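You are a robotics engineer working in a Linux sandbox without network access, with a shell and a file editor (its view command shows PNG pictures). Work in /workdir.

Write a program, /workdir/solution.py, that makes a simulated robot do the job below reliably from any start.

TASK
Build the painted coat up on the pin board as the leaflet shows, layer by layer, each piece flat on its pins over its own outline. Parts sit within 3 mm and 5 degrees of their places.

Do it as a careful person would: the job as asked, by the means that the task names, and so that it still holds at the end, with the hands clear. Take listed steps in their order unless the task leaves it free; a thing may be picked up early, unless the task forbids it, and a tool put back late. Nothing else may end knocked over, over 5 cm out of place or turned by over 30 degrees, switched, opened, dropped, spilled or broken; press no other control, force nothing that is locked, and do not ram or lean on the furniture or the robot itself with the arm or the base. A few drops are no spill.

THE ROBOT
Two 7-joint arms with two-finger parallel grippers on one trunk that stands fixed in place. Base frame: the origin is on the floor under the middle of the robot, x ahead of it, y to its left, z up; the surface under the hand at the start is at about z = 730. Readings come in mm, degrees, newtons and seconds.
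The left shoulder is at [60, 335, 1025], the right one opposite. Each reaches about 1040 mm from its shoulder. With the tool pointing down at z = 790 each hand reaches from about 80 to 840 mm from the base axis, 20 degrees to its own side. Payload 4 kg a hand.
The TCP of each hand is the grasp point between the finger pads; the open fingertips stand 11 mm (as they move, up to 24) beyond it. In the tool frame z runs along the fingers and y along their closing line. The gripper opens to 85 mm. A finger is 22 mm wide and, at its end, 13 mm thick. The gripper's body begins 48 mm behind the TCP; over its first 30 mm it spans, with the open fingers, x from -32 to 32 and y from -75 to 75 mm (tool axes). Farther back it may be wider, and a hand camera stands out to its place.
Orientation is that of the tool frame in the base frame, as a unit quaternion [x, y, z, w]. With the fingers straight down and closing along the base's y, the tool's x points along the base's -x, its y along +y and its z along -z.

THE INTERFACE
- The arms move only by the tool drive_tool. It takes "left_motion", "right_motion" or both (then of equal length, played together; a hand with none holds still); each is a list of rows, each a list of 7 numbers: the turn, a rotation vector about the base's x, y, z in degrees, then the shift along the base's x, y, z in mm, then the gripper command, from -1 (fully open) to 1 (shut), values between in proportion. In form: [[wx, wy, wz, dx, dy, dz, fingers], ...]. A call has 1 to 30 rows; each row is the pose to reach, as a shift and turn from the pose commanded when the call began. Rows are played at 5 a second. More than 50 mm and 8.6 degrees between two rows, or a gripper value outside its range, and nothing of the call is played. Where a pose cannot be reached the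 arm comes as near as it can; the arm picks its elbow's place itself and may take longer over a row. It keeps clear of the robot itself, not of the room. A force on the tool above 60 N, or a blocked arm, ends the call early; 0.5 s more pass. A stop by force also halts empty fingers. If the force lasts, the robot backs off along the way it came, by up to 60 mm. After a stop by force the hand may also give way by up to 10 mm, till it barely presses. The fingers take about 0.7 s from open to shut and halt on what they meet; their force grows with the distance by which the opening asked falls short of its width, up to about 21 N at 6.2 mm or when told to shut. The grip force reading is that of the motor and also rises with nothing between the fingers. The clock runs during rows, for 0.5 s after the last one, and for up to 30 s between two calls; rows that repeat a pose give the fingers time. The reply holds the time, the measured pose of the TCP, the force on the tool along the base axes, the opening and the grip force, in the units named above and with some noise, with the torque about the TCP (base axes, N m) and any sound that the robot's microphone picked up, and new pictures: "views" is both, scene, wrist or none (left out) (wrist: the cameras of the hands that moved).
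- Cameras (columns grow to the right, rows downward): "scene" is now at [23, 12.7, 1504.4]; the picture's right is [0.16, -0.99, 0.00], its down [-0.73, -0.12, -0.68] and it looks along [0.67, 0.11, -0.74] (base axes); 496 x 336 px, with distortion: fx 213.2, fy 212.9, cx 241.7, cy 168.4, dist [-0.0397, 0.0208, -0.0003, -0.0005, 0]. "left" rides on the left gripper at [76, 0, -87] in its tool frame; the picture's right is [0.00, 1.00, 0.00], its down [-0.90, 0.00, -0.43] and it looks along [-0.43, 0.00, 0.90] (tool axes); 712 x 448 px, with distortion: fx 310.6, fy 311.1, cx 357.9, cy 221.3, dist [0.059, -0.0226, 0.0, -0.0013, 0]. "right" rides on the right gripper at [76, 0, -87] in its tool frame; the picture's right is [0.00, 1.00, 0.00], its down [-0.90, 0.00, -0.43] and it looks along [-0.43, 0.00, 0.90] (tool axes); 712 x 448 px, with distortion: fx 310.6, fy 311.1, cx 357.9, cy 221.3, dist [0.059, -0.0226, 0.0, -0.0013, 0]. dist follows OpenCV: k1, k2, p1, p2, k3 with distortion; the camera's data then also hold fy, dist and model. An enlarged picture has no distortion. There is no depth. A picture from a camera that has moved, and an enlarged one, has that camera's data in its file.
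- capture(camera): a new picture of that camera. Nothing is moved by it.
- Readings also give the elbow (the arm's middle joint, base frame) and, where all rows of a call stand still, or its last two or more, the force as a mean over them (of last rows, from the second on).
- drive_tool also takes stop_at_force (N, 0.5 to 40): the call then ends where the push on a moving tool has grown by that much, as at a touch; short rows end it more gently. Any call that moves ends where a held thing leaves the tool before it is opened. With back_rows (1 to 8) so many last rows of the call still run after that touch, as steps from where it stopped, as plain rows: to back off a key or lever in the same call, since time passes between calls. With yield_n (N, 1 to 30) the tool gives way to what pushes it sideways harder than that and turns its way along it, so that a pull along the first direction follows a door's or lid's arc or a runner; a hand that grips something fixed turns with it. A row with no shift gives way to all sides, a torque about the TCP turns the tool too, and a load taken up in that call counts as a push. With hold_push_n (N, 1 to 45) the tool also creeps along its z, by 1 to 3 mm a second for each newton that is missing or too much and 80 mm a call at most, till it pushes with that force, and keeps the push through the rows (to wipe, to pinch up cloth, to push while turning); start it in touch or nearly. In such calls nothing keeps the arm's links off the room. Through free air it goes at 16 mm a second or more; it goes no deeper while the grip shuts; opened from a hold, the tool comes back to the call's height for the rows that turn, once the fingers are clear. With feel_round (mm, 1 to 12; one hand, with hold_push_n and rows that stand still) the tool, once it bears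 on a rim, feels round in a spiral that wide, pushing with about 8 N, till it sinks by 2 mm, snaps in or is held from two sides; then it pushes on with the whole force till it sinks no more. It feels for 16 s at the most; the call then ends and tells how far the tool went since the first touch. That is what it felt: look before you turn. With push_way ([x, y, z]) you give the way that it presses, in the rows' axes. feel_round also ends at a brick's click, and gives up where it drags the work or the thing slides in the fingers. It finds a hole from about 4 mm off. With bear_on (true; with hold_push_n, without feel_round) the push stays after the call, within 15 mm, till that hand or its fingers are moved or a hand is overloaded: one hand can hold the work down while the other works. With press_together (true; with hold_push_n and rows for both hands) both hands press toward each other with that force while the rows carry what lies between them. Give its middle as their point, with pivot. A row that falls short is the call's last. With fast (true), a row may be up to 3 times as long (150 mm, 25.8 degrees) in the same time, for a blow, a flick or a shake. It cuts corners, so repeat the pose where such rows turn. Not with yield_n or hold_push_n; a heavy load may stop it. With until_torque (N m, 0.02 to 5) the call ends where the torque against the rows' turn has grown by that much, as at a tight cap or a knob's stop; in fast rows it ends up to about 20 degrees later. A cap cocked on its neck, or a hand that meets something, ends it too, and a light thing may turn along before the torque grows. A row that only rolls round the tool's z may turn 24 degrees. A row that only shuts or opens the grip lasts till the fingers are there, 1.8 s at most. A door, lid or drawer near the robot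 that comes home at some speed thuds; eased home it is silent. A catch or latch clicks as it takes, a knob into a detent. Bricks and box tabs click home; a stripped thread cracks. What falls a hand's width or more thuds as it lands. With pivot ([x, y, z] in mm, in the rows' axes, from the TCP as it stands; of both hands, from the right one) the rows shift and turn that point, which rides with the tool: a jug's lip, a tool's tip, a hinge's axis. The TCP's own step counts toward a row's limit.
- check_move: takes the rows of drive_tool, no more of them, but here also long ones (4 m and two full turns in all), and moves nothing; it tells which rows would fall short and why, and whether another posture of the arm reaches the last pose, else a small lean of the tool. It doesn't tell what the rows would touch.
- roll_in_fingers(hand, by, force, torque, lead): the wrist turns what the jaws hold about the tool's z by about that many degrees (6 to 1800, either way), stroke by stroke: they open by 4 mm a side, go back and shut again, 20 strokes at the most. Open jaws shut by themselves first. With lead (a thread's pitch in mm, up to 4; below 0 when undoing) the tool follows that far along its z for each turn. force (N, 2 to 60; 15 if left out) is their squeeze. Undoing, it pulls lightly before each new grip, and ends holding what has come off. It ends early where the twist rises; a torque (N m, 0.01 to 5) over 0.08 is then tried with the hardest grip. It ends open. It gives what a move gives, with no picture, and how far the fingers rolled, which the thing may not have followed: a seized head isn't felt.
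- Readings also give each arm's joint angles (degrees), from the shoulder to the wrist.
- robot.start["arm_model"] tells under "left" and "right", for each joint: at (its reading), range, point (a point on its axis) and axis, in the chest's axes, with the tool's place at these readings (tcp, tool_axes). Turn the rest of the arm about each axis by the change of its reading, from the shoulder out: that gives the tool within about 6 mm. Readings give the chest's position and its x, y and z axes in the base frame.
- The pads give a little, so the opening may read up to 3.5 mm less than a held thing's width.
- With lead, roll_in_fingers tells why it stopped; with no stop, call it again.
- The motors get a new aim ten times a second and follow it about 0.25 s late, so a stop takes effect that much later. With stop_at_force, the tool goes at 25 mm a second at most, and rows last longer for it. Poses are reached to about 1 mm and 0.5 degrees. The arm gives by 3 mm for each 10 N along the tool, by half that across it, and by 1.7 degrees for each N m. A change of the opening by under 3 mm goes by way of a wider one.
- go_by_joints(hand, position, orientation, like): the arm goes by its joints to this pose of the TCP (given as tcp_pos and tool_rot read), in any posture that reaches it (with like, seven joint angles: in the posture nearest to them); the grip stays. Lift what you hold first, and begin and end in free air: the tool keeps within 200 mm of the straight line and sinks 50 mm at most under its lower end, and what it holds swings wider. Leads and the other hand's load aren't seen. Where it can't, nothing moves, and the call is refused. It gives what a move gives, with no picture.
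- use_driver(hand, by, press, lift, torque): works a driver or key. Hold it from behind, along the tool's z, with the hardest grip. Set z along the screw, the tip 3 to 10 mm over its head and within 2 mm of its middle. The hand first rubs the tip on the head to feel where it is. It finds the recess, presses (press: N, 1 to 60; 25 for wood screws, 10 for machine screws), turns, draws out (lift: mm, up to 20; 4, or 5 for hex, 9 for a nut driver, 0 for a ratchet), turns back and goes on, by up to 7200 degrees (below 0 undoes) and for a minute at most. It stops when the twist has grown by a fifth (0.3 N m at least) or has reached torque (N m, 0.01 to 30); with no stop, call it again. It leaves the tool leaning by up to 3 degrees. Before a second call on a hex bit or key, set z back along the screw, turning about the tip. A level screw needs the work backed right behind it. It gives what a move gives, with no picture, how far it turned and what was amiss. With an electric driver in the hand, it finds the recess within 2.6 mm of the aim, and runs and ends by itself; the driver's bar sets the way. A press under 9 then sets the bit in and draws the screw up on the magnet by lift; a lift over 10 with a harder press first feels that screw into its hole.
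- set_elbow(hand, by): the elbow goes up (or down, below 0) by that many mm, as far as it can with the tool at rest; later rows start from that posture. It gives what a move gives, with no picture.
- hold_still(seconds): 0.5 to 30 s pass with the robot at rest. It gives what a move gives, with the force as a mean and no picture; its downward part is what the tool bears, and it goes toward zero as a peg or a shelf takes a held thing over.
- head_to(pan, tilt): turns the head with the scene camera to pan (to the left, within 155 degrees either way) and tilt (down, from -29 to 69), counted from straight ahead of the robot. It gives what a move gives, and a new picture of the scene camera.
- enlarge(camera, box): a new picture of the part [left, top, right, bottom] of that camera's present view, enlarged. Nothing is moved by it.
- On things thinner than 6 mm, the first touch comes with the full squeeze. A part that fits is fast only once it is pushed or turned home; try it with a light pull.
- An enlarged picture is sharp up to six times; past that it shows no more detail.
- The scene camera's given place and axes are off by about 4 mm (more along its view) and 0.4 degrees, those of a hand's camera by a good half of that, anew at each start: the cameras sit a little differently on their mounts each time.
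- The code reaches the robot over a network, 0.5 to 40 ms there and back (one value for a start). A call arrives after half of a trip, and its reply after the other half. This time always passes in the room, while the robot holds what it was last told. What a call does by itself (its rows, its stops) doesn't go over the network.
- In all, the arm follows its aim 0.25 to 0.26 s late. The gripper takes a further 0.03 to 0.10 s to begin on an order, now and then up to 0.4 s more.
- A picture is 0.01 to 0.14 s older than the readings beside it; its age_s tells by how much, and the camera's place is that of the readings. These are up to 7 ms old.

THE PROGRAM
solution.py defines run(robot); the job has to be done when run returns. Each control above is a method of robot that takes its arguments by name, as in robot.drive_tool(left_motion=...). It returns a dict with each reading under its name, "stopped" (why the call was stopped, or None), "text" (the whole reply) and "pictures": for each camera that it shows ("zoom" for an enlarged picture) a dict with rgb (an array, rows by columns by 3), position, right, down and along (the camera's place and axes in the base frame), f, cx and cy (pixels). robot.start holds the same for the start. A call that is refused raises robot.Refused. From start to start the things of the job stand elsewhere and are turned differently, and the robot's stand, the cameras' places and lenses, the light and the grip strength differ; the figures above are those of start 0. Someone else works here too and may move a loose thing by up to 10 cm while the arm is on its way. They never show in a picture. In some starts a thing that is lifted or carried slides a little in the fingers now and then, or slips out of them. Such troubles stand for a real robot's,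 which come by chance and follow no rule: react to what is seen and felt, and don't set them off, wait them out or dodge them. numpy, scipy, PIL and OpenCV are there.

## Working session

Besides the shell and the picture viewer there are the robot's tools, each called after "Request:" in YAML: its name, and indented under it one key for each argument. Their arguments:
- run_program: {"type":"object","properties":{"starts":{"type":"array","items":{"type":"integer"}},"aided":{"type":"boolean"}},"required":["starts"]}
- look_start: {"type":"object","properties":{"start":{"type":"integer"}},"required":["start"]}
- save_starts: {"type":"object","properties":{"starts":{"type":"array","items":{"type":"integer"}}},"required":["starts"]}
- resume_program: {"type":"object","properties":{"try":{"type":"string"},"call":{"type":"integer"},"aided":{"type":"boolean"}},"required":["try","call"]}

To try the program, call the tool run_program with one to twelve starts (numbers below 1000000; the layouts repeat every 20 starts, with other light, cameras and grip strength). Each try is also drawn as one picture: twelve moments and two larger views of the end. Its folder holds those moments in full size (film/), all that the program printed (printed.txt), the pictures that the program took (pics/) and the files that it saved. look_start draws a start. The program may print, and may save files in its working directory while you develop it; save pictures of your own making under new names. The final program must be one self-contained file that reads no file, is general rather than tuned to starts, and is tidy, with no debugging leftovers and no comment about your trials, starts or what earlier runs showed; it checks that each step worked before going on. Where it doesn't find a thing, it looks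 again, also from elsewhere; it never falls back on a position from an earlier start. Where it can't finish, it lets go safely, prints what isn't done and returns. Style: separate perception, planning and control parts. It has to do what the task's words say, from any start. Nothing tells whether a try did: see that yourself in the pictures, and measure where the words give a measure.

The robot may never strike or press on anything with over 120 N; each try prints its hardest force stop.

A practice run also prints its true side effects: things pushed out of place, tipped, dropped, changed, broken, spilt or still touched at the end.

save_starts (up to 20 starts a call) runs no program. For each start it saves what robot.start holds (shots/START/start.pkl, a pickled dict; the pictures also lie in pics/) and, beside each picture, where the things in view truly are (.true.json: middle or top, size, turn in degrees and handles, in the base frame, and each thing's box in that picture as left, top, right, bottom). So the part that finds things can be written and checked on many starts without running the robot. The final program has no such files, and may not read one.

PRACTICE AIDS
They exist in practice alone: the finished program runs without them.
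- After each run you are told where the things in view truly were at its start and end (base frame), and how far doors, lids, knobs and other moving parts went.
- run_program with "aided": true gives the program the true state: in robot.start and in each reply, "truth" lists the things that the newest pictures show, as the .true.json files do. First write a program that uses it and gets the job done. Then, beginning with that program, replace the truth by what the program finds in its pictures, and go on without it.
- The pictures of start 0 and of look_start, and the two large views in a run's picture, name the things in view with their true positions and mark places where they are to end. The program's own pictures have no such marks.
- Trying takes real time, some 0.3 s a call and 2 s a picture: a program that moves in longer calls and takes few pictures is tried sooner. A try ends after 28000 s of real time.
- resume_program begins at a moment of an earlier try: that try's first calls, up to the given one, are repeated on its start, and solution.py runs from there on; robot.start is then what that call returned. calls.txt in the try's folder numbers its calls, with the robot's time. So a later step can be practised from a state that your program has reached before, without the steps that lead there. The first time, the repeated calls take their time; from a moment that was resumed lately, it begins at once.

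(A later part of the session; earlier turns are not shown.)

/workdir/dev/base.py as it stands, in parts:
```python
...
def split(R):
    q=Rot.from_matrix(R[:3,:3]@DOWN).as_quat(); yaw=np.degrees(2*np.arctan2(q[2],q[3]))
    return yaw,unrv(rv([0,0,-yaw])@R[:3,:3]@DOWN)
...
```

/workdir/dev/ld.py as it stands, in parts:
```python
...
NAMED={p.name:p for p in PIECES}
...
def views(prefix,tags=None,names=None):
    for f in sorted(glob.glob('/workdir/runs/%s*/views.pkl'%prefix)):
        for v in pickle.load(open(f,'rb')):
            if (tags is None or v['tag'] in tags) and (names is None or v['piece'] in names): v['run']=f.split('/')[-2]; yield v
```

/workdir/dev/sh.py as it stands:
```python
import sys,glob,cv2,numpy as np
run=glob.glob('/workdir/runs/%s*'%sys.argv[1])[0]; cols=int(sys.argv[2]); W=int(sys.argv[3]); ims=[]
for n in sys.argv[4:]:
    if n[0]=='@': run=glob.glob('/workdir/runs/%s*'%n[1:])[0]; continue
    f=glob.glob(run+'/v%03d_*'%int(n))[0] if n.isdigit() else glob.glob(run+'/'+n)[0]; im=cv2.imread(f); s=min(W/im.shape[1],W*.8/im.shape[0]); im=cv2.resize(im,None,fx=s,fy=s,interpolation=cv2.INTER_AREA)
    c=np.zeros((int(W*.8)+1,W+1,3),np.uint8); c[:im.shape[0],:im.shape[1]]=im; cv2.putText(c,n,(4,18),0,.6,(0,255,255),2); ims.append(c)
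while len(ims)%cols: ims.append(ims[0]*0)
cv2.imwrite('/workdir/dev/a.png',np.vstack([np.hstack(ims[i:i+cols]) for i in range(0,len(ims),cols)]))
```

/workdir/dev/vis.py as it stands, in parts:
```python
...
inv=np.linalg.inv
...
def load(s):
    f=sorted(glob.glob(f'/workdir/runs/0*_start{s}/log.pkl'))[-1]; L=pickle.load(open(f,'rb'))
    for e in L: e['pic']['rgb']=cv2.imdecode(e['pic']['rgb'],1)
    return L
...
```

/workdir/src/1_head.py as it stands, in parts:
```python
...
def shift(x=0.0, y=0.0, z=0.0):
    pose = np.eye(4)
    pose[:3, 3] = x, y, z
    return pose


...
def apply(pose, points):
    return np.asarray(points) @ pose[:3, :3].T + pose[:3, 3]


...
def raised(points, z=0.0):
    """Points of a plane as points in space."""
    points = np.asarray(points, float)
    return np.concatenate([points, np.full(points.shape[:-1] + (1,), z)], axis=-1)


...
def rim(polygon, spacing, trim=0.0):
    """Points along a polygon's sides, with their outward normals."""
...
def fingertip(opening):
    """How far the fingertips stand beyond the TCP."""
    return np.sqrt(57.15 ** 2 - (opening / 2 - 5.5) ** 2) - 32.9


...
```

```bash
cd /workdir; for s in 37 21; do echo "## $s"; grep -A400 "DROPPED collar" runs/020_start$s/log.txt | grep -E "measure|TROUBLE|grasp|paint_up|survey" | cut -c1-150 | head -60; done
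```

```text
## 37
[269] TROUBLE collar dropped for a test 
[275] survey {'brown skirt panel': 0.92, 'chestnut skirt panel': 0.92, 'belt ties': 0.71}
[281]    measure #57 collar BACK q 0.49 seen 1.00 [572.23 416.07 749.37] tilt 36.8
[282]    measure #58 collar BACK q 0.10 seen 0.69 [269.61 408.1  747.  ] tilt 50.2
[283]    measure #59 collar EDGE q 0.41 seen 0.47 [281.17 409.79 746.1 ] tilt 45.4
[284]    measure #60 collar EDGE q 0.41 seen 0.48 [282.05 405.97 747.27] tilt 49.2
[288]    measure #61 collar BACK q 0.60 seen 0.70 [ 440.41 -283.4   740.2 ] tilt 14.4
[289]    measure #62 collar EDGE q 0.79 seen 0.50 [ 441.34 -273.06  746.  ] tilt 58.7
[293]    measure #63 collar BACK q 0.73 seen 0.48 [315.07 424.34 746.  ] tilt 0.0
[296]    measure #64 collar BACK q 0.34 seen 1.00 [313.7  425.92 746.23] tilt 44.6
[300]    measure #65 collar BACK q 0.34 seen 1.00 [ 487.68 -390.99  745.65] tilt 18.2
[301]    measure #66 collar EDGE q 0.84 seen 1.00 [ 488.47 -386.17  746.73] tilt 12.6
[302]    measure #67 collar EDGE q 0.86 seen 1.00 [ 503.64 -383.5   745.43] tilt 18.3
[302] TROUBLE collar it was not found 
[308] survey {'chestnut skirt panel': 0.93, 'brown skirt panel': 0.92, 'belt ties': 0.71, 'belt': 0.43}
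[311]    measure #68 collar BACK q 0.97 seen 1.00 [ 442.86 -286.5   742.88] tilt 0.6
[315]    measure #69 collar BACK q 0.96 seen 1.00 [ 443.06 -281.53  745.99] tilt 0.0
[316] grasp left 22.48 5.0 18.18 [716.61 -58.44 762.88 213.12   0.01  50.01] [551.45 -42.45 792.89 312.31   0.    50.  ]
[319]    measure #70 collar BACK q 0.97 seen 1.00 [ 442.93 -281.02  746.  ] tilt 0.0
[321]    at grasp [-0.23  1.    0.01  0.06  0.17  0.14] 32.5
[334]    measure #71 collar q 0.13 seen 1.00 [393.16 108.21 745.62] tilt 32.5
[337]    measure #72 collar BACK q 0.97 seen 1.00 [379.15  89.31 746.  ] tilt 0.0
[340]    measure #73 collar BACK q 0.98 seen 1.00 [379.22  89.33 746.  ] tilt 0.0
[341] grasp left 22.48 5.0 18.18 [401.64 -36.03 762.88  85.49   0.    50.  ] [537.84 -40.83 792.89 130.7    0.    50.  ]
[344]    measure #74 collar BACK q 0.97 seen 1.00 [378.99  89.78 746.  ] tilt 0.0
[346]    at grasp [ 0.64  0.39  0.21 -0.03 -0.08 -0.08] 31.9
[359]    measure #75 collar q 0.03 seen 1.00 [339.97 102.94 745.91] tilt 44.5
[362]    measure #76 collar BACK q 0.53 seen 0.75 [307.65 162.43 756.32] tilt 30.9
[363]    measure #77 collar EDGE q 0.96 seen 0.88 [308.72 172.48 745.85] tilt 21.2
[368] survey {'brown skirt panel': 0.92, 'chestnut skirt panel': 0.92, 'belt ties': 0.72, 'belt': 0.44}
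[372]    measure #78 collar BACK q 0.67 seen 1.00 [313.22 175.91 746.25] tilt 54.8
[378]    measure #79 collar BACK q 0.27 seen 1.00 [314.66 176.77 748.47] tilt 61.9
[383]    measure #80 collar BACK q 0.55 seen 0.48 [281.14 411.63 748.92] tilt 48.1
[384]    measure #81 collar BACK q 0.40 seen 1.00 [309.07 165.88 750.31] tilt 53.4
[385]    measure #82 collar EDGE q 0.92 seen 1.00 [309.   173.94 745.73] tilt 12.4
[386]    measure #83 collar EDGE q 0.28 seen 1.00 [475.64 404.22 747.61] tilt 35.0
[393]    measure #84 collar BACK q 0.49 seen 0.51 [316.65 422.99 747.78] tilt 37.0
[394]    measure #85 collar BACK q 0.30 seen 1.00 [484.06 418.5  744.56] tilt 31.2
[395]    measure #86 collar EDGE q 0.83 seen 0.58 [489.53 458.27 746.31] tilt 20.2
[399]    measure #87 collar BACK q 0.35 seen 1.00 [ 506.06 -379.15  747.88] tilt 12.8
[400]    measure #88 collar EDGE q 0.86 seen 1.00 [ 503.83 -383.64  745.15] tilt 18.2
[401]    measure #89 collar EDGE q 0.84 seen 1.00 [ 488.01 -386.5   747.04] tilt 13.6
[401] TROUBLE collar it was not found 
[407] survey {'brown skirt panel': 0.92, 'chestnut skirt panel': 0.92, 'belt ties': 0.72, 'belt': 0.44}
[410]    measure #90 collar BACK q 0.42 seen 1.00 [305.59 168.07 748.62] tilt 13.0
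[411]    measure #91 collar EDGE q 0.97 seen 1.00 [307.9  172.87 744.29] tilt 33.3
[414]    measure #92 collar BACK q 0.56 seen 1.00 [303.55 170.64 749.32] tilt 44.3
[415]    measure #93 collar EDGE q 0.49 seen 1.00 [301.46 167.47 746.94] tilt 49.7
[416]    measure #94 collar EDGE q 0.54 seen 1.00 [293.8   18.5  746.97] tilt 50.0
[420]    measure #95 collar EDGE q 0.97 seen 0.48 [ 485.64 -380.12  745.87] tilt 36.9
[424]    measure #96 collar BACK q 0.34 seen 0.88 [252.36 432.92 746.23] tilt 31.5
[425]    measure #97 collar BACK q 0.29 seen 1.00 [283.46 429.2  748.02] tilt 17.0
[429]    measure #98 collar BACK q 0.38 seen 1.00 [ 504.54 -380.99  746.22] tilt 42.4
[430]    measure #99 collar EDGE q 0.84 seen 1.00 [ 505.12 -380.67  748.11] tilt 9.8
[430] paint_up_front 1.0 -0.05
[433]    measure #100 collar EDGE q 0.87 seen 1.00 [ 505.27 -380.71  748.33] tilt 9.3
[433] paint_up_front -1.0 -0.01
[433] grasp right 28.23 5.0 14.71 [448.78  -6.82 757.58 107.95  -6.12 -27.72] [518.56  36.38 784.28 143.49   0.   -35.  ]
[436]    measure #101 collar EDGE q 0.81 seen 1.00 [ 507.21 -386.33  746.36] tilt 22.3
[436] TROUBLE collar it was not where it had been seen 
## 21
[256] TROUBLE collar dropped for a test 
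[262] survey {'brown skirt panel': 0.92, 'chestnut skirt panel': 0.9, 'belt': 0.69, 'belt ties': 0.61}
[265]    measure #57 collar BACK q 0.26 seen 1.00 [323.64 -92.02 785.16] tilt 25.9
[266]    measure #58 collar BACK q 0.03 seen 1.00 [ 327.09 -129.89  782.65] tilt 43.5
[267]    measure #59 collar EDGE q 0.60 seen 0.71 [331.28   0.42 781.48] tilt 19.6
[267] paint_up_front -1.0 0.24
[270]    measure #60 collar EDGE q 0.35 seen 1.00 [325.88   0.43 781.98] tilt 35.7
[274]    measure #61 collar BACK q 0.07 seen 0.53 [329.62 404.01 747.31] tilt 47.5
[275]    measure #62 collar BACK q 0.09 seen 0.57 [322.32 406.73 747.1 ] tilt 45.4
[276]    measure #63 collar EDGE q 0.17 seen 0.55 [329.68 403.01 746.14] tilt 51.3
[277]    measure #64 collar EDGE q 0.17 seen 0.42 [335.33 402.61 747.02] tilt 40.7
[281]    measure #65 collar BACK q 0.64 seen 0.46 [ 317.69 -111.12  787.31] tilt 37.2
[286]    measure #66 collar BACK q 0.19 seen 1.00 [ 319.38 -111.16  787.47] tilt 36.1
[289]    measure #67 collar BACK q 0.38 seen 0.65 [397.68 419.63 747.23] tilt 31.0
[290]    measure #68 collar BACK q 0.58 seen 0.59 [582.11 426.96 748.28] tilt 9.7
[291]    measure #69 collar EDGE q 0.67 seen 0.55 [400.69 414.15 746.69] tilt 45.0
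[291] paint_up_front 1.0 0.04
[294]    measure #70 collar EDGE q 0.55 seen 1.00 [396.28 419.68 746.16] tilt 40.2
[297] TROUBLE collar it was not found 
[303] survey {'brown skirt panel': 0.92, 'chestnut skirt panel': 0.9, 'belt': 0.69, 'belt ties': 0.62}
[311]    measure #71 collar BACK q 0.96 seen 1.00 [651.04 -52.56 746.53] tilt 0.0
[315]    measure #72 collar BACK q 0.99 seen 1.00 [650.18 -51.37 746.53] tilt 0.0
[315] grasp right 22.48 5.0 18.18 [648.99  24.85 763.42 228.37   0.    49.99] [599.1   32.19 793.43  57.78   0.    50.  ]
[317]    measure #73 collar BACK q 0.97 seen 1.00 [650.   -51.57 746.54] tilt 0.0
[319]    at grasp [-0.29 -0.11  0.33 -0.22  0.08  0.12] 32.2
[331]    measure #74 collar q 0.00 seen 1.00 [ 539.09 -146.09  746.54] tilt 0.0
[334]    measure #75 collar BACK q 0.52 seen 0.74 [329.98 -13.88 783.74] tilt 48.2
[335]    measure #76 collar BACK q 0.34 seen 0.84 [327.33  70.51 781.91] tilt 32.1
[336]    measure #77 collar EDGE q 0.93 seen 0.86 [ 466.63 -127.92  746.53] tilt 21.3
[337]    measure #78 collar EDGE q 0.88 seen 0.85 [ 481.81 -126.94  771.03] tilt 44.1
[337] paint_up_front 1.0 0.24
[340]    measure #79 collar EDGE q 0.50 seen 1.00 [ 475.85 -123.13  778.65] tilt 65.0
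[345] survey {'brown skirt panel': 0.92, 'chestnut skirt panel': 0.88, 'belt': 0.68, 'belt ties': 0.61}
[348]    measure #80 collar BACK q 0.26 seen 1.00 [321.97  96.14 784.39] tilt 30.9
[349]    measure #81 collar BACK q 0.24 seen 1.00 [328.68  58.66 783.1 ] tilt 45.9
[350]    measure #82 collar EDGE q 0.72 seen 0.50 [ 467.59 -134.5   747.15] tilt 44.2
[351]    measure #83 collar EDGE q 0.73 seen 0.43 [ 478.13 -109.94  783.07] tilt 47.7
[351] paint_up_front 1.0 0.98
[354]    measure #84 collar EDGE q 0.34 seen 1.00 [ 477.38 -112.65  783.52] tilt 40.0
[358]    measure #85 collar BACK q 0.30 seen 0.85 [323.23  26.59 785.24] tilt 23.8
[359]    measure #86 collar BACK q 0.14 seen 1.00 [327.87 -32.67 783.85] tilt 40.8
[360]    measure #87 collar EDGE q 0.50 seen 0.71 [333.2   43.96 780.15] tilt 31.9
[364]    measure #88 collar BACK q 0.32 seen 1.00 [324.9  -55.97 785.12] tilt 32.8
[365]    measure #89 collar BACK q 0.31 seen 0.90 [325.15  12.42 784.54] tilt 37.7
[366]    measure #90 collar EDGE q 0.65 seen 1.00 [ 467.53 -134.76  783.51] tilt 51.9
[366] paint_up_front -1.0 -0.4
[369]    measure #91 collar EDGE q 0.58 seen 1.00 [ 463.16 -134.3   784.07] tilt 55.5
[373]    measure #92 collar BACK q 0.25 seen 1.00 [531.88 423.5  746.41] tilt 31.1
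[374]    measure #93 collar BACK q 0.28 seen 0.89 [425.73 425.67 746.29] tilt 43.2
[378]    measure #94 collar BACK q 0.47 seen 1.00 [ 465.01 -115.94  748.57] tilt 30.3
[379]    measure #95 collar EDGE q 0.55 seen 1.00 [ 475.06 -144.11  781.35] tilt 13.4
[379] TROUBLE collar it was not found 
[385] survey {'brown skirt panel': 0.92, 'chestnut skirt panel': 0.9, 'belt': 0.69, 'belt ties': 0.61}
[388]    measure #96 collar BACK q 0.27 seen 1.00 [324.11 -92.27 783.08] tilt 34.0
[389]    measure #97 collar BACK q 0.03 seen 1.00 [ 324.51 -132.97  784.36] tilt 45.0
[390]    measure #98 collar EDGE q 0.72 seen 1.00 [ 466.01 -129.96  746.87] tilt 14.0
[391]    measure #99 collar EDGE q 0.44 seen 1.00 [ 475.63 -120.37  783.45] tilt 22.0
[395]    measure #100 collar BACK q 0.08 seen 0.56 [329.54 406.78 746.98] tilt 46.4
[396]    measure #101 collar BACK q 0.08 seen 0.76 [319.69 405.04 747.42] tilt 25.5
[400]    measure #102 collar BACK q 0.71 seen 1.00 [ 467.77 -124.89  751.79] tilt 30.1
```

```bash
cd /workdir; for s in 23; do echo "## $s"; grep -A400 "DROPPED right" runs/020_start$s/log.txt | grep -E "measure|TROUBLE|grasp|stopped|lay_down|settle" | cut -c1-190 | head -60; done; grep -A12 "DROPPED collar" runs/020_start26/log.txt | cut -c1-150
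```

```text
## 23
[96] TROUBLE right sleeve dropped for a test 
[105]    measure #19 right sleeve q 0.94 seen 1.00 [593.51  86.38 746.5 ] tilt 0.0
[106]    measure #20 underlayer q 0.85 seen 0.88 [646.54 137.69 746.48] tilt 0.0
[106] grasp left 44.19 3.5 4.38 [582.92 -19.66 763.08 193.96   0.03  -0.03] [657.   -32.6  784.09  28.05  -0.    -0.  ]
[108]    measure #21 underlayer q 0.83 seen 0.79 [646.8  137.31 746.5 ] tilt 0.1
[111]    settle [-0.07 -0.43 -0.23 -0.13 -0.17  0.13] 2
[112] stopped stopped in row 10 (left hand): the force on the tool changed by as much as was asked; the  [-0.6, 1.0, 0.6] [609.15 138.54 767.57]
[112] TROUBLE right sleeve a finger met something beside it 
[116]    measure #22 right sleeve q 0.88 seen 1.00 [594.41  85.4  746.5 ] tilt 0.0
[117]    measure #23 underlayer q 0.90 seen 0.87 [646.54 137.41 746.48] tilt 0.0
[117] grasp left 44.19 3.5 5.76 [584.48 -19.65 764.85 193.93  -0.   -11.98] [655.65 -32.67 785.9   28.11   0.   -12.  ]
[119]    measure #24 underlayer q 0.81 seen 0.75 [646.88 137.43 746.48] tilt 0.1
[120]    settle [ 0.11 -0.05 -0.06 -0.12  0.09 -0.3 ] 0
[121] stopped stopped in row 10 (left hand): the force on the tool changed by as much as was asked; the  [-0.1, 0.9, -0.8] [610.45 138.94 767.97]
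[121] TROUBLE right sleeve a finger met something beside it 
[125]    measure #25 right sleeve q 0.86 seen 1.00 [595.    83.92 746.5 ] tilt 0.0
[126]    measure #26 underlayer q 0.79 seen 0.93 [646.8  137.27 746.48] tilt 0.0
[126] grasp left 44.19 5.0 4.26 [581.2  -19.74 763.37 194.03   0.01  12.01] [658.91 -32.51 784.4   27.96   0.    12.  ]
[128]    measure #27 underlayer q 0.83 seen 0.95 [646.52 137.39 746.49] tilt 0.0
[129]    settle [-0.4  -0.11  0.28  0.19  0.14  0.15] 0
[130] stopped stopped in row 8 (left hand): the force on the tool changed by as much as was asked; the c [-0.7, 0.1, 1.0] [607.75 139.04 767.97]
[130] TROUBLE right sleeve a finger met something beside it 
[134]    measure #28 right sleeve q 0.94 seen 1.00 [594.43  83.78 746.48] tilt 0.0
[135]    measure #29 underlayer q 0.92 seen 0.88 [646.66 137.9  745.53] tilt 0.5
[135] grasp left 44.42 5.0 5.54 [584.78 -19.56 762.04 193.73   0.45   0.09] [655.29 -32.7  784.06  28.14   0.    -0.  ]
[137]    measure #30 underlayer q 0.82 seen 0.80 [646.77 137.46 746.49] tilt 0.1
[138]    settle [-0.3  -0.33 -0.67 -0.36 -0.16  0.11] 0
[139] stopped stopped in row 10 (left hand): the force on the tool changed by as much as was asked; the  [-0.1, 0.0, -0.7] [610.95 138.24 766.67]
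[139] TROUBLE right sleeve a finger met something beside it 
[143]    measure #31 right sleeve q 0.89 seen 1.00 [594.98  83.61 746.5 ] tilt 0.0
[144]    measure #32 underlayer q 0.93 seen 0.85 [646.83 137.63 746.48] tilt 0.0
[145] grasp right 44.42 5.0 4.4 [725.35  40.8  763.32 313.49   0.   -12.02] [637.39  29.71 784.36 145.74   0.   -12.  ]
[148]    measure #33 underlayer q 0.92 seen 1.00 [646.85 137.16 746.45] tilt 0.1
[150]    settle [-0.18 -0.36  0.16 -0.12  0.05 -0.13] 1
[151]    at grasp [ 0.52  0.24 -0.74 -0.12  0.05 -0.13] 53.9
[154] lay_down [ 615.11 -245.94  737.54] [571.66   9.77 762.96 200.18   0.12 -11.97] 0.01
[164]    measure #35 right sleeve q 0.89 seen 1.00 [594.74  82.45 746.5 ] tilt 0.0
[164] TROUBLE right sleeve there is no room to take it 
[168]    measure #36 right sleeve q 0.93 seen 1.00 [594.52  82.47 746.48] tilt 0.0
[168] TROUBLE right sleeve there is no room to take it 
[173]    measure #37 right sleeve q 0.89 seen 1.00 [594.7   82.08 746.49] tilt 0.0
[173] TROUBLE right sleeve there is no room to take it 
[177]    measure #38 right sleeve q 0.89 seen 1.00 [594.83  82.23 746.49] tilt 0.0
[177] TROUBLE right sleeve there is no room to take it 
[181]    measure #39 right sleeve q 0.93 seen 1.00 [594.61  82.31 746.48] tilt 0.0
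[181] TROUBLE right sleeve there is no room to take it 
[186]    measure #40 right sleeve q 0.88 seen 1.00 [594.89  82.39 746.49] tilt 0.0
[186] TROUBLE right sleeve there is no room to take it 
[190]    measure #41 right sleeve q 0.88 seen 1.00 [594.72  82.49 746.49] tilt 0.0
[190] TROUBLE right sleeve there is no room to take it 
[194]    measure #42 right sleeve q 0.94 seen 1.00 [594.64  82.24 746.48] tilt 0.0
[194] TROUBLE right sleeve there is no room to take it 
[286] DROPPED collar 8.75
[286] TROUBLE collar dropped for a test 
[286] ===== collar 1
[292] survey {'brown skirt panel': 0.95, 'chestnut skirt panel': 0.91, 'belt ties': 0.64, 'belt': 0.47, 'collar': 0.31}
[295] look_over {'belt': 0.71}
[296]       steadied 0.21 0.02 [ -9.62  -3.51  -0.03 -25.62 -57.08  -0.5 ]
[296]    measure #60 collar q 0.21 seen 1.00 [538.41  42.97 746.31] tilt 62.6
[298] scan [439.02  80.44 737.33] 0 [(0.85, array([531.,  41., 746.])), (0.44, array([532.,  33., 746.])), (0.71, array([511.,  38., 782.]))]
[299]       steadied 0.98 0.37 [-5.89 -0.57 10.22 -1.13 -2.34 -1.34]
[299]    measure #61 collar q 0.98 seen 1.00 [525.56  40.02 756.57] tilt 2.6
[299]    marks 37
[301] look_over {'belt': 0.71}
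[302]       steadied 0.89 0.4 [-1.36 -3.21 12.91 -1.54 -0.53 -1.5 ]
```

```bash
cd /workdir; python dev/sh.py 020_start37 4 480 69 72 77 82 91 @020_start21 72 77 98 @020_start26 61 62 @020_start23 19 35
```

```text
(no output)
```

View /workdir/dev/a.png

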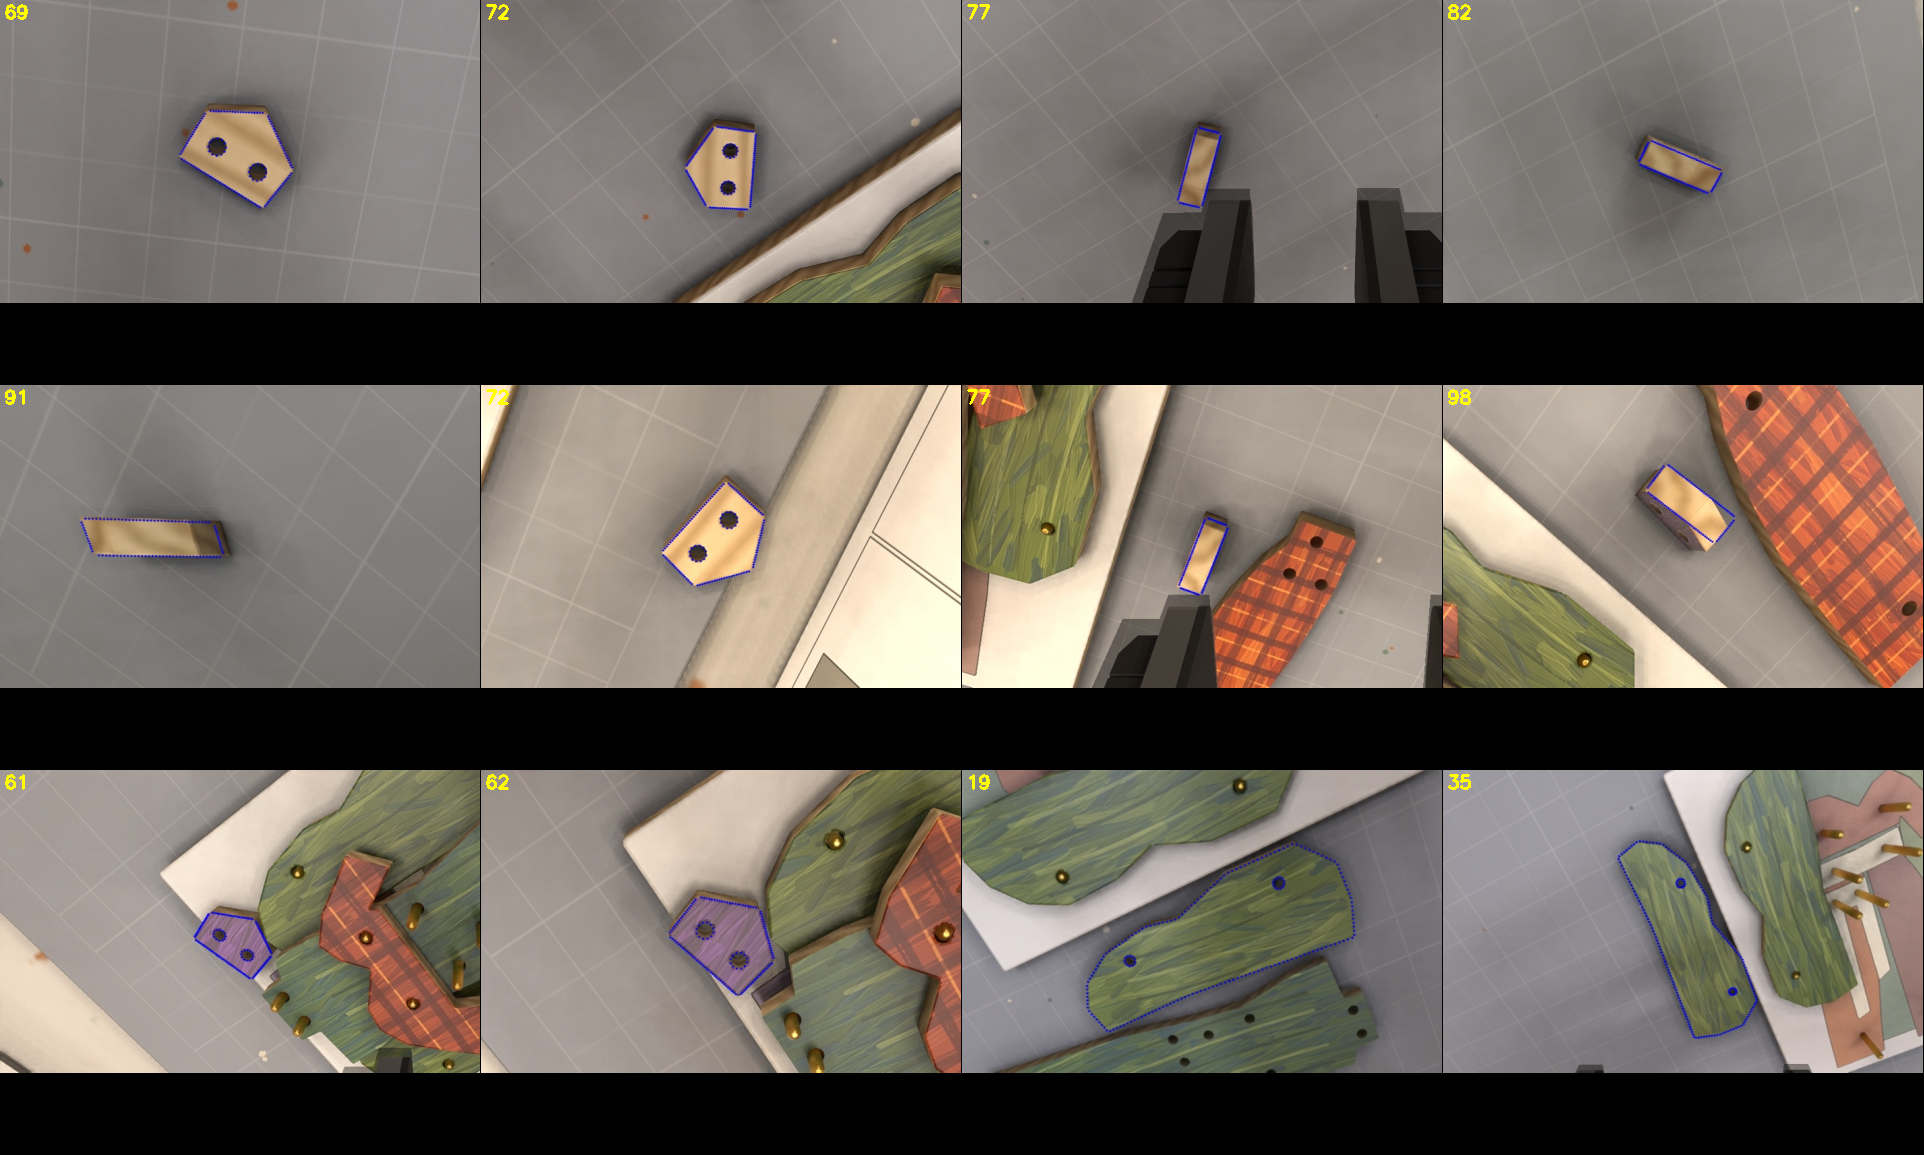

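```bash
cd /workdir; ls runs | tr '\n' ' '; echo; grep -l "slipped" runs/*/printed.txt; cat > dev/sl.py <<'E'
from ld import *
for f in sorted(glob.glob('/workdir/runs/*/rec.pkl')):
    try: R=pickle.load(open(f,'rb'))[1]
    except Exception as e: continue
    for i,r in enumerate(R):
        if len(r)!=3 or not isinstance(r[2],dict): break
        n,k,e=r
        if e.get('stopped') and ('left the' in e['stopped'] or 'no longer' in e['stopped'] or 'slip' in e['stopped'] or 'held' in e['stopped']):
            s='left' if 'left_motion' in k else 'right'
            print(f[14:25],i,e['stopped'][:110],len(k[s+'_motion']),np.array(R[i-1][2].get(s+'_tcp_pos',0)),'->',np.array(e[s+'_tcp_pos']),np.round(k[s+'_motion'][-1][3:6]))
E
cd dev; python sl.py; grep -h -B3 -A9 "slipped" ../runs/018*/log.txt | grep -E "slipped|stopped|measure|grasp" | cut -c1-200
```

```text
002_start1 003_start0 004_start10 005_start10 006_start10 007_start23 007_start37 008_start23 008_start37 009_start20 009_start21 009_start22 009_start24 009_start25 009_start26 009_start27 009_start28 009_start29 010_start31 010_start32 010_start33 010_start34 010_start35 010_start36 010_start38 010_start39 011_start20 012_start20 013_start20 014_start20 014_start21 014_start22 014_start23 015_start20 016_start20 017_start20 018_start20 018_start22 018_start24 018_start25 019_start21 019_start37 020_start21 020_start23 020_start26 020_start37 
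runs/018_start22/printed.txt
runs/018_start25/printed.txt
014_start22 66 stopped in row 24 (left hand): the held thing left the tool; the commanded pose is now the measured one 30 0 -> [513.7 120.2 830.7] [ -22. -424.   -4.]
018_start22 53 stopped in row 1 (left hand): the held thing left the tool; the commanded pose is now the measured one 1 [470.4 322.9 828.1] -> [470.5 323.1 827.9] [ 0. -1.  0.]
018_start25 96 stopped in row 1 (left hand): the held thing left the tool; the commanded pose is now the measured one 1 [448.2 169.6 829.2] -> [448.2 169.6 829. ] [-0.  0. -0.]
018_start25 278 stopped in row 16 (right hand): the held thing left the tool; the commanded pose is now the measured one 26 0 -> [553.9 -69.9 833.4] [-174.  321.   -2.]
[51]    at grasp [0.16 0.44 0.2  0.23 0.02 0.01] 54.9
[53] TROUBLE left sleeve it slipped out of the fingers
[54] stopped stopped in row 1 (left hand): the held thing left the tool; the commanded pose is now the  [0.2, -0.2, -0.4] [470.2  323.2  828.22]
[62]    measure #5 left sleeve q 0.96 seen 1.00 [508.6  334.9  746.43] tilt 0.0
[62] grasp left 44.64 5.0 3.8 [411.61  -1.37 763.26 200.38   0.    12.  ] [453.92 -27.56 775.26 207.54  -0.    12.  ]
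[64]    measure #6 left sleeve q 0.93 seen 1.00 [508.49 334.87 746.44] tilt 0.0
[94]    at grasp [-0.11  0.48 -0.72  0.12  0.25  0.15] 54.5
[96] TROUBLE underlayer it slipped out of the fingers
[97] stopped stopped in row 1 (left hand): the held thing left the tool; the commanded pose is now the  [-1.0, 0.6, 0.3] [447.71 169.57 828.78]
[105]    measure #21 underlayer q 0.85 seen 1.00 [409.99 169.48 746.07] tilt 0.0
[105] grasp left 44.42 5.0 2.72 [421.45 -23.06 762.91 200.05   0.02 -12.03] [505.21 -37.06 783.96 212.97   0.   -12.  ]
[107]    measure #22 underlayer q 0.82 seen 1.00 [409.73 169.46 746.07] tilt 0.1
[279] stopped stopped in row 16 (right hand): the held thing left the tool; the commanded pose is now th [-0.9, 2.1, -0.2] [553.9 -69.9 833.4]
[279] TROUBLE belt it slipped out of the fingers
[288]    measure #70 belt q 0.99 seen 1.00 [ 592.73 -158.37  746.1 ] tilt 0.0
[288] grasp right 46.7 5.0 1.51 [561.38  18.42 760.81 244.46  -0.    -0.  ] [540.01  42.65 799.82 139.36  -0.    -0.  ]
[291]    measure #71 belt q 0.99 seen 1.00 [ 593.25 -159.17  746.11] tilt 0.0
```

```bash
cd /workdir/dev; cat > t21.py <<'E'
from ld import *
R=pickle.load(open('/workdir/runs/020_start23/rec.pkl','rb'))[1]
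V={v['n']:v for v in views('020_start23')}
rs,un=NAMED['right sleeve'],NAMED['underlayer']
for call,a,b,s in ((112,19,21,'left'),(121,22,24,'left'),(130,25,27,'left'),(139,28,30,'left'),(151,31,33,'right')):
    e=R[call][2] if R[call][2].get('stopped') else R[call-1][2]
    T=shift(*e[s+'_tcp_pos']); T[:3,:3]=Rotation.from_quat(e[s+'_tool_rot']).as_matrix()
    w=e[s+'_gripper_width']
    # offset from the log
    lg=[l for l in open('/workdir/runs/020_start23/log.txt') if l.startswith('[%d] stopped'%call)]
    if lg: T[:3,3]=[float(x) for x in lg[0].rsplit('[',1)[1].strip(']\n').split()]
    out=[]
    for p,n in ((rs,a),(un,b)):
        q=apply(inv(T)@V[n]['fit'],raised(rim(p.polygon,0.5)[0])); q=q[abs(q[:,0])<11]
        out.append((np.round(np.array([abs(q[:,1]).min(),abs(q[:,1]).max()])-w/2,1),round(fingertip(w)-q[:,2].mean(),1)))
    print(call,w,'sleeve gap from pad face, tip depth',out[0],'underlayer',out[1], (e['stopped'] or '')[:260], e[s+'_wrist_torque'])
E
python t21.py
```

```text
112 51.8 sleeve gap from pad face, tip depth (array([ 8.3, 48.2]), np.float64(-0.6)) underlayer (array([-4.5, -3.8]), np.float64(-0.6)) stopped in row 10 (left hand): the force on the tool changed by as much as was asked; the commanded pose now lies on the row's line, as far along as the tool got [0.01, 0.0, -0.01]
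121 51.8 sleeve gap from pad face, tip depth (array([ 9.8, 51.9]), np.float64(-1.5)) underlayer (array([-4.3, -2.5]), np.float64(-1.5)) stopped in row 10 (left hand): the force on the tool changed by as much as was asked; the commanded pose now lies on the row's line, as far along as the tool got [-0.01, -0.02, 0.0]
130 54.9 sleeve gap from pad face, tip depth (array([ 9.4, 49.1]), np.float64(-2.3)) underlayer (array([-5.7, -4.9]), np.float64(-2.2)) stopped in row 8 (left hand): the force on the tool changed by as much as was asked; the commanded pose now lies on the row's line, as far along as the tool got [0.01, -0.01, 0.0]
139 54.9 sleeve gap from pad face, tip depth (array([ 9.3, 49.1]), np.float64(-0.3)) underlayer (array([-6.2, -4.8]), np.float64(-0.4)) stopped in row 10 (left hand): the force on the tool changed by as much as was asked; the commanded pose now lies on the row's line, as far along as the tool got [0.0, 0.01, 0.0]
151 53.9 sleeve gap from pad face, tip depth (array([ 9.7, 49.2]), np.float64(2.2)) underlayer (array([-5.6, -4.1]), np.float64(2.0))  [0.01, 0.0, -0.02]
```

```bash
cd /workdir/dev; cat r2.py; echo ------; cat r3.py; echo -----; cat vis.py
```

```text
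from ld import *
st,REC=pickle.load(open(glob.glob('/workdir/runs/%s*'%sys.argv[1])[0]+'/rec.pkl','rb'))
for i,(n,k,e) in enumerate(REC):
    if n!='drive_tool' or not int(sys.argv[2])<=i+1<int(sys.argv[3]): continue
    for h in('left','right'):
        if h+'_motion' in k:
            r=np.array(k[h+'_motion'][-1]); print(i+1,h[0],len(k[h+'_motion']),'row',np.r_[r[3:6],r[:3]],'pos',e[h+'_tcp_pos'],'F',e[h+'_ft_force'],'T',e[h+'_wrist_torque'],e[h+'_gripper_width'],e[h+'_grip_force'],k.get('stop_at_force'),bool(e['stopped']))
------
from ld import *
st,REC=pickle.load(open(glob.glob('/workdir/runs/%s*'%sys.argv[1])[0]+'/rec.pkl','rb'))
for i in sys.argv[2:]:
    n,k,e=REC[int(i)-1]; print(n,list(e)); print(e['stopped']); print('\n'.join(l for l in e['text'].split('\n') if not l.startswith(('right_','chest','left_tool','left_el'))))
-----
import numpy as np, cv2, pickle
from scipy.spatial.transform import Rotation as Rot
from scipy.optimize import least_squares
from scipy import ndimage as ndi
np.set_printoptions(precision=2,suppress=True,linewidth=200)
def T(R=None,p=(0,0,0)):
    M=np.eye(4); M[:3,3]=p
    if R is not None: M[:3,:3]=R.as_matrix() if isinstance(R,Rot) else R
    return M
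def exp6(v): return T(Rot.from_rotvec(v[3:],degrees=True),v[:3])
def log6(M): return np.r_[M[:3,3],Rot.from_matrix(M[:3,:3]).as_rotvec(degrees=True)]
inv=np.linalg.inv
def app(M,P): return np.asarray(P)@M[:3,:3].T+M[:3,3]
def campose(pic):
    return T(Rot.from_matrix(np.array([pic['right'],pic['down'],pic['along']]).T),pic['position'])
def proj(pic,Pc):
    x=Pc[...,:2]/Pc[...,2:]
    if 'dist' in pic:
        k1,k2,p1,p2,k3=pic['dist']; r2=(x**2).sum(-1,keepdims=True); a,b=x[...,:1],x[...,1:]
        x=x*(1+k1*r2+k2*r2**2)+np.concatenate([2*p1*a*b+p2*(r2+2*a*a),p1*(r2+2*b*b)+2*p2*a*b],-1)
    return x*[pic['f'],pic.get('fy',pic['f'])]+[pic['cx'],pic['cy']]
def sample(img,uv):
    s=uv.shape[:-1]; m=uv.reshape(-1,2)
    if img.ndim==2: return ndi.map_coordinates(img,[m[:,1],m[:,0]],order=1,cval=np.nan).reshape(s)
    return np.stack([ndi.map_coordinates(img[...,c],[m[:,1],m[:,0]],order=1,cval=np.nan) for c in range(3)],-1).reshape(s+(3,))
def ortho(pic,CM,x0,x1,y0,y1,res,z=0):
    xs=np.arange(x0,x1,res); ys=np.arange(y1,y0,-res); X,Y=np.meshgrid(xs,ys)
    uv=proj(pic,app(CM,np.stack([X,Y,0*X+z],-1))).astype(np.float32)
    return cv2.remap(pic['rgb'],uv[...,0],uv[...,1],cv2.INTER_CUBIC)
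def polypts(poly,step,z=0,closed=True,trim=1.0):
    P=[];N=[];I=[]
    poly=np.array(poly,float)
    for i in range(len(poly)-(0 if closed else 1)):
        a,b=poly[i],poly[(i+1)%len(poly)]; L=np.linalg.norm(b-a); t=(b-a)/L
        if L<2*trim+.2: continue
        for s in np.linspace(trim,L-trim,max(2,int(L/step))): P.append([*(a+t*s),z]); N.append([t[1],-t[0],0]); I.append(i)
    return np.array(P),np.array(N),np.array(I)
def search(pic,CM,P,N,rng,mode,n=41,img=None):
    s=np.linspace(-rng,rng,n)
    Q=P[:,None]+N[:,None]*s[None,:,None]
    g=img if img is not None else pic['rgb'].astype(float).mean(2)
    tn=np.cross(N,[0,0,1])
    v=np.mean([sample(g,proj(pic,app(CM,Q+tn[:,None]*k))) for k in(-.4,0,.4)],0)
    if mode=='fall': r=-np.gradient(v,axis=1)
    elif mode=='rise': r=np.gradient(v,axis=1)
    elif mode=='abs': r=np.abs(np.gradient(v,axis=1)) if v.ndim==2 else np.linalg.norm(np.gradient(v,axis=1),axis=2)
    elif mode=='line': r=-v
    bad=np.isnan(r).any(1); r=ndi.gaussian_filter1d(np.nan_to_num(r),1.5,axis=1)
    k=r[:,1:-1].argmax(1)+1; i=np.arange(len(P)); a,b,c=r[i,k-1],r[i,k],r[i,k+1]
    d=np.clip(0.5*(a-c)/np.minimum(a-2*b+c,-1e-9),-1,1); off=s[k]+d*(s[1]-s[0])
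    ok=~bad&(k>1)&(k<n-2)
    return off,ok,b
def fitpose(pic,CM,P,N,off,ok,sc=0.3):
    uv=proj(pic,app(CM,P+N*off[:,None]))[ok]; P=P[ok]; N=N[ok]
    tn=np.cross(N,[0,0,1]); t=proj(pic,app(CM,P+tn*.1))-proj(pic,app(CM,P)); t/=np.linalg.norm(t,axis=1,keepdims=True); n=np.c_[t[:,1],-t[:,0]]
    f=lambda v:((proj(pic,app(CM@exp6(v),P))-uv)*n).sum(1)
    r=least_squares(f,np.zeros(6),loss='cauchy',f_scale=sc)
    return CM@exp6(r.x),r.fun,(P,uv,n)
def sheet(ims,name,nc=3,scale=1):
    out=[]
    h=max(i.shape[0] for i in ims)+3; w=max(i.shape[1] for i in ims)+3
    for im in ims:
        a=np.zeros((h,w,3),np.uint8); a[:im.shape[0],:im.shape[1]]=im; out.append(a)
    while len(out)%nc: out.append(np.zeros_like(out[0]))
    g=np.vstack([np.hstack(out[i:i+nc]) for i in range(0,len(out),nc)])[...,::-1]
    cv2.imwrite(name,cv2.resize(g,None,fx=scale,fy=scale,interpolation=cv2.INTER_AREA) if scale!=1 else g)
import glob
def load(s):
    f=sorted(glob.glob(f'/workdir/runs/0*_start{s}/log.pkl'))[-1]; L=pickle.load(open(f,'rb'))
    for e in L: e['pic']['rgb']=cv2.imdecode(e['pic']['rgb'],1)
    return L
STARTS=[s for s in range(20,40) if s!=30]
```

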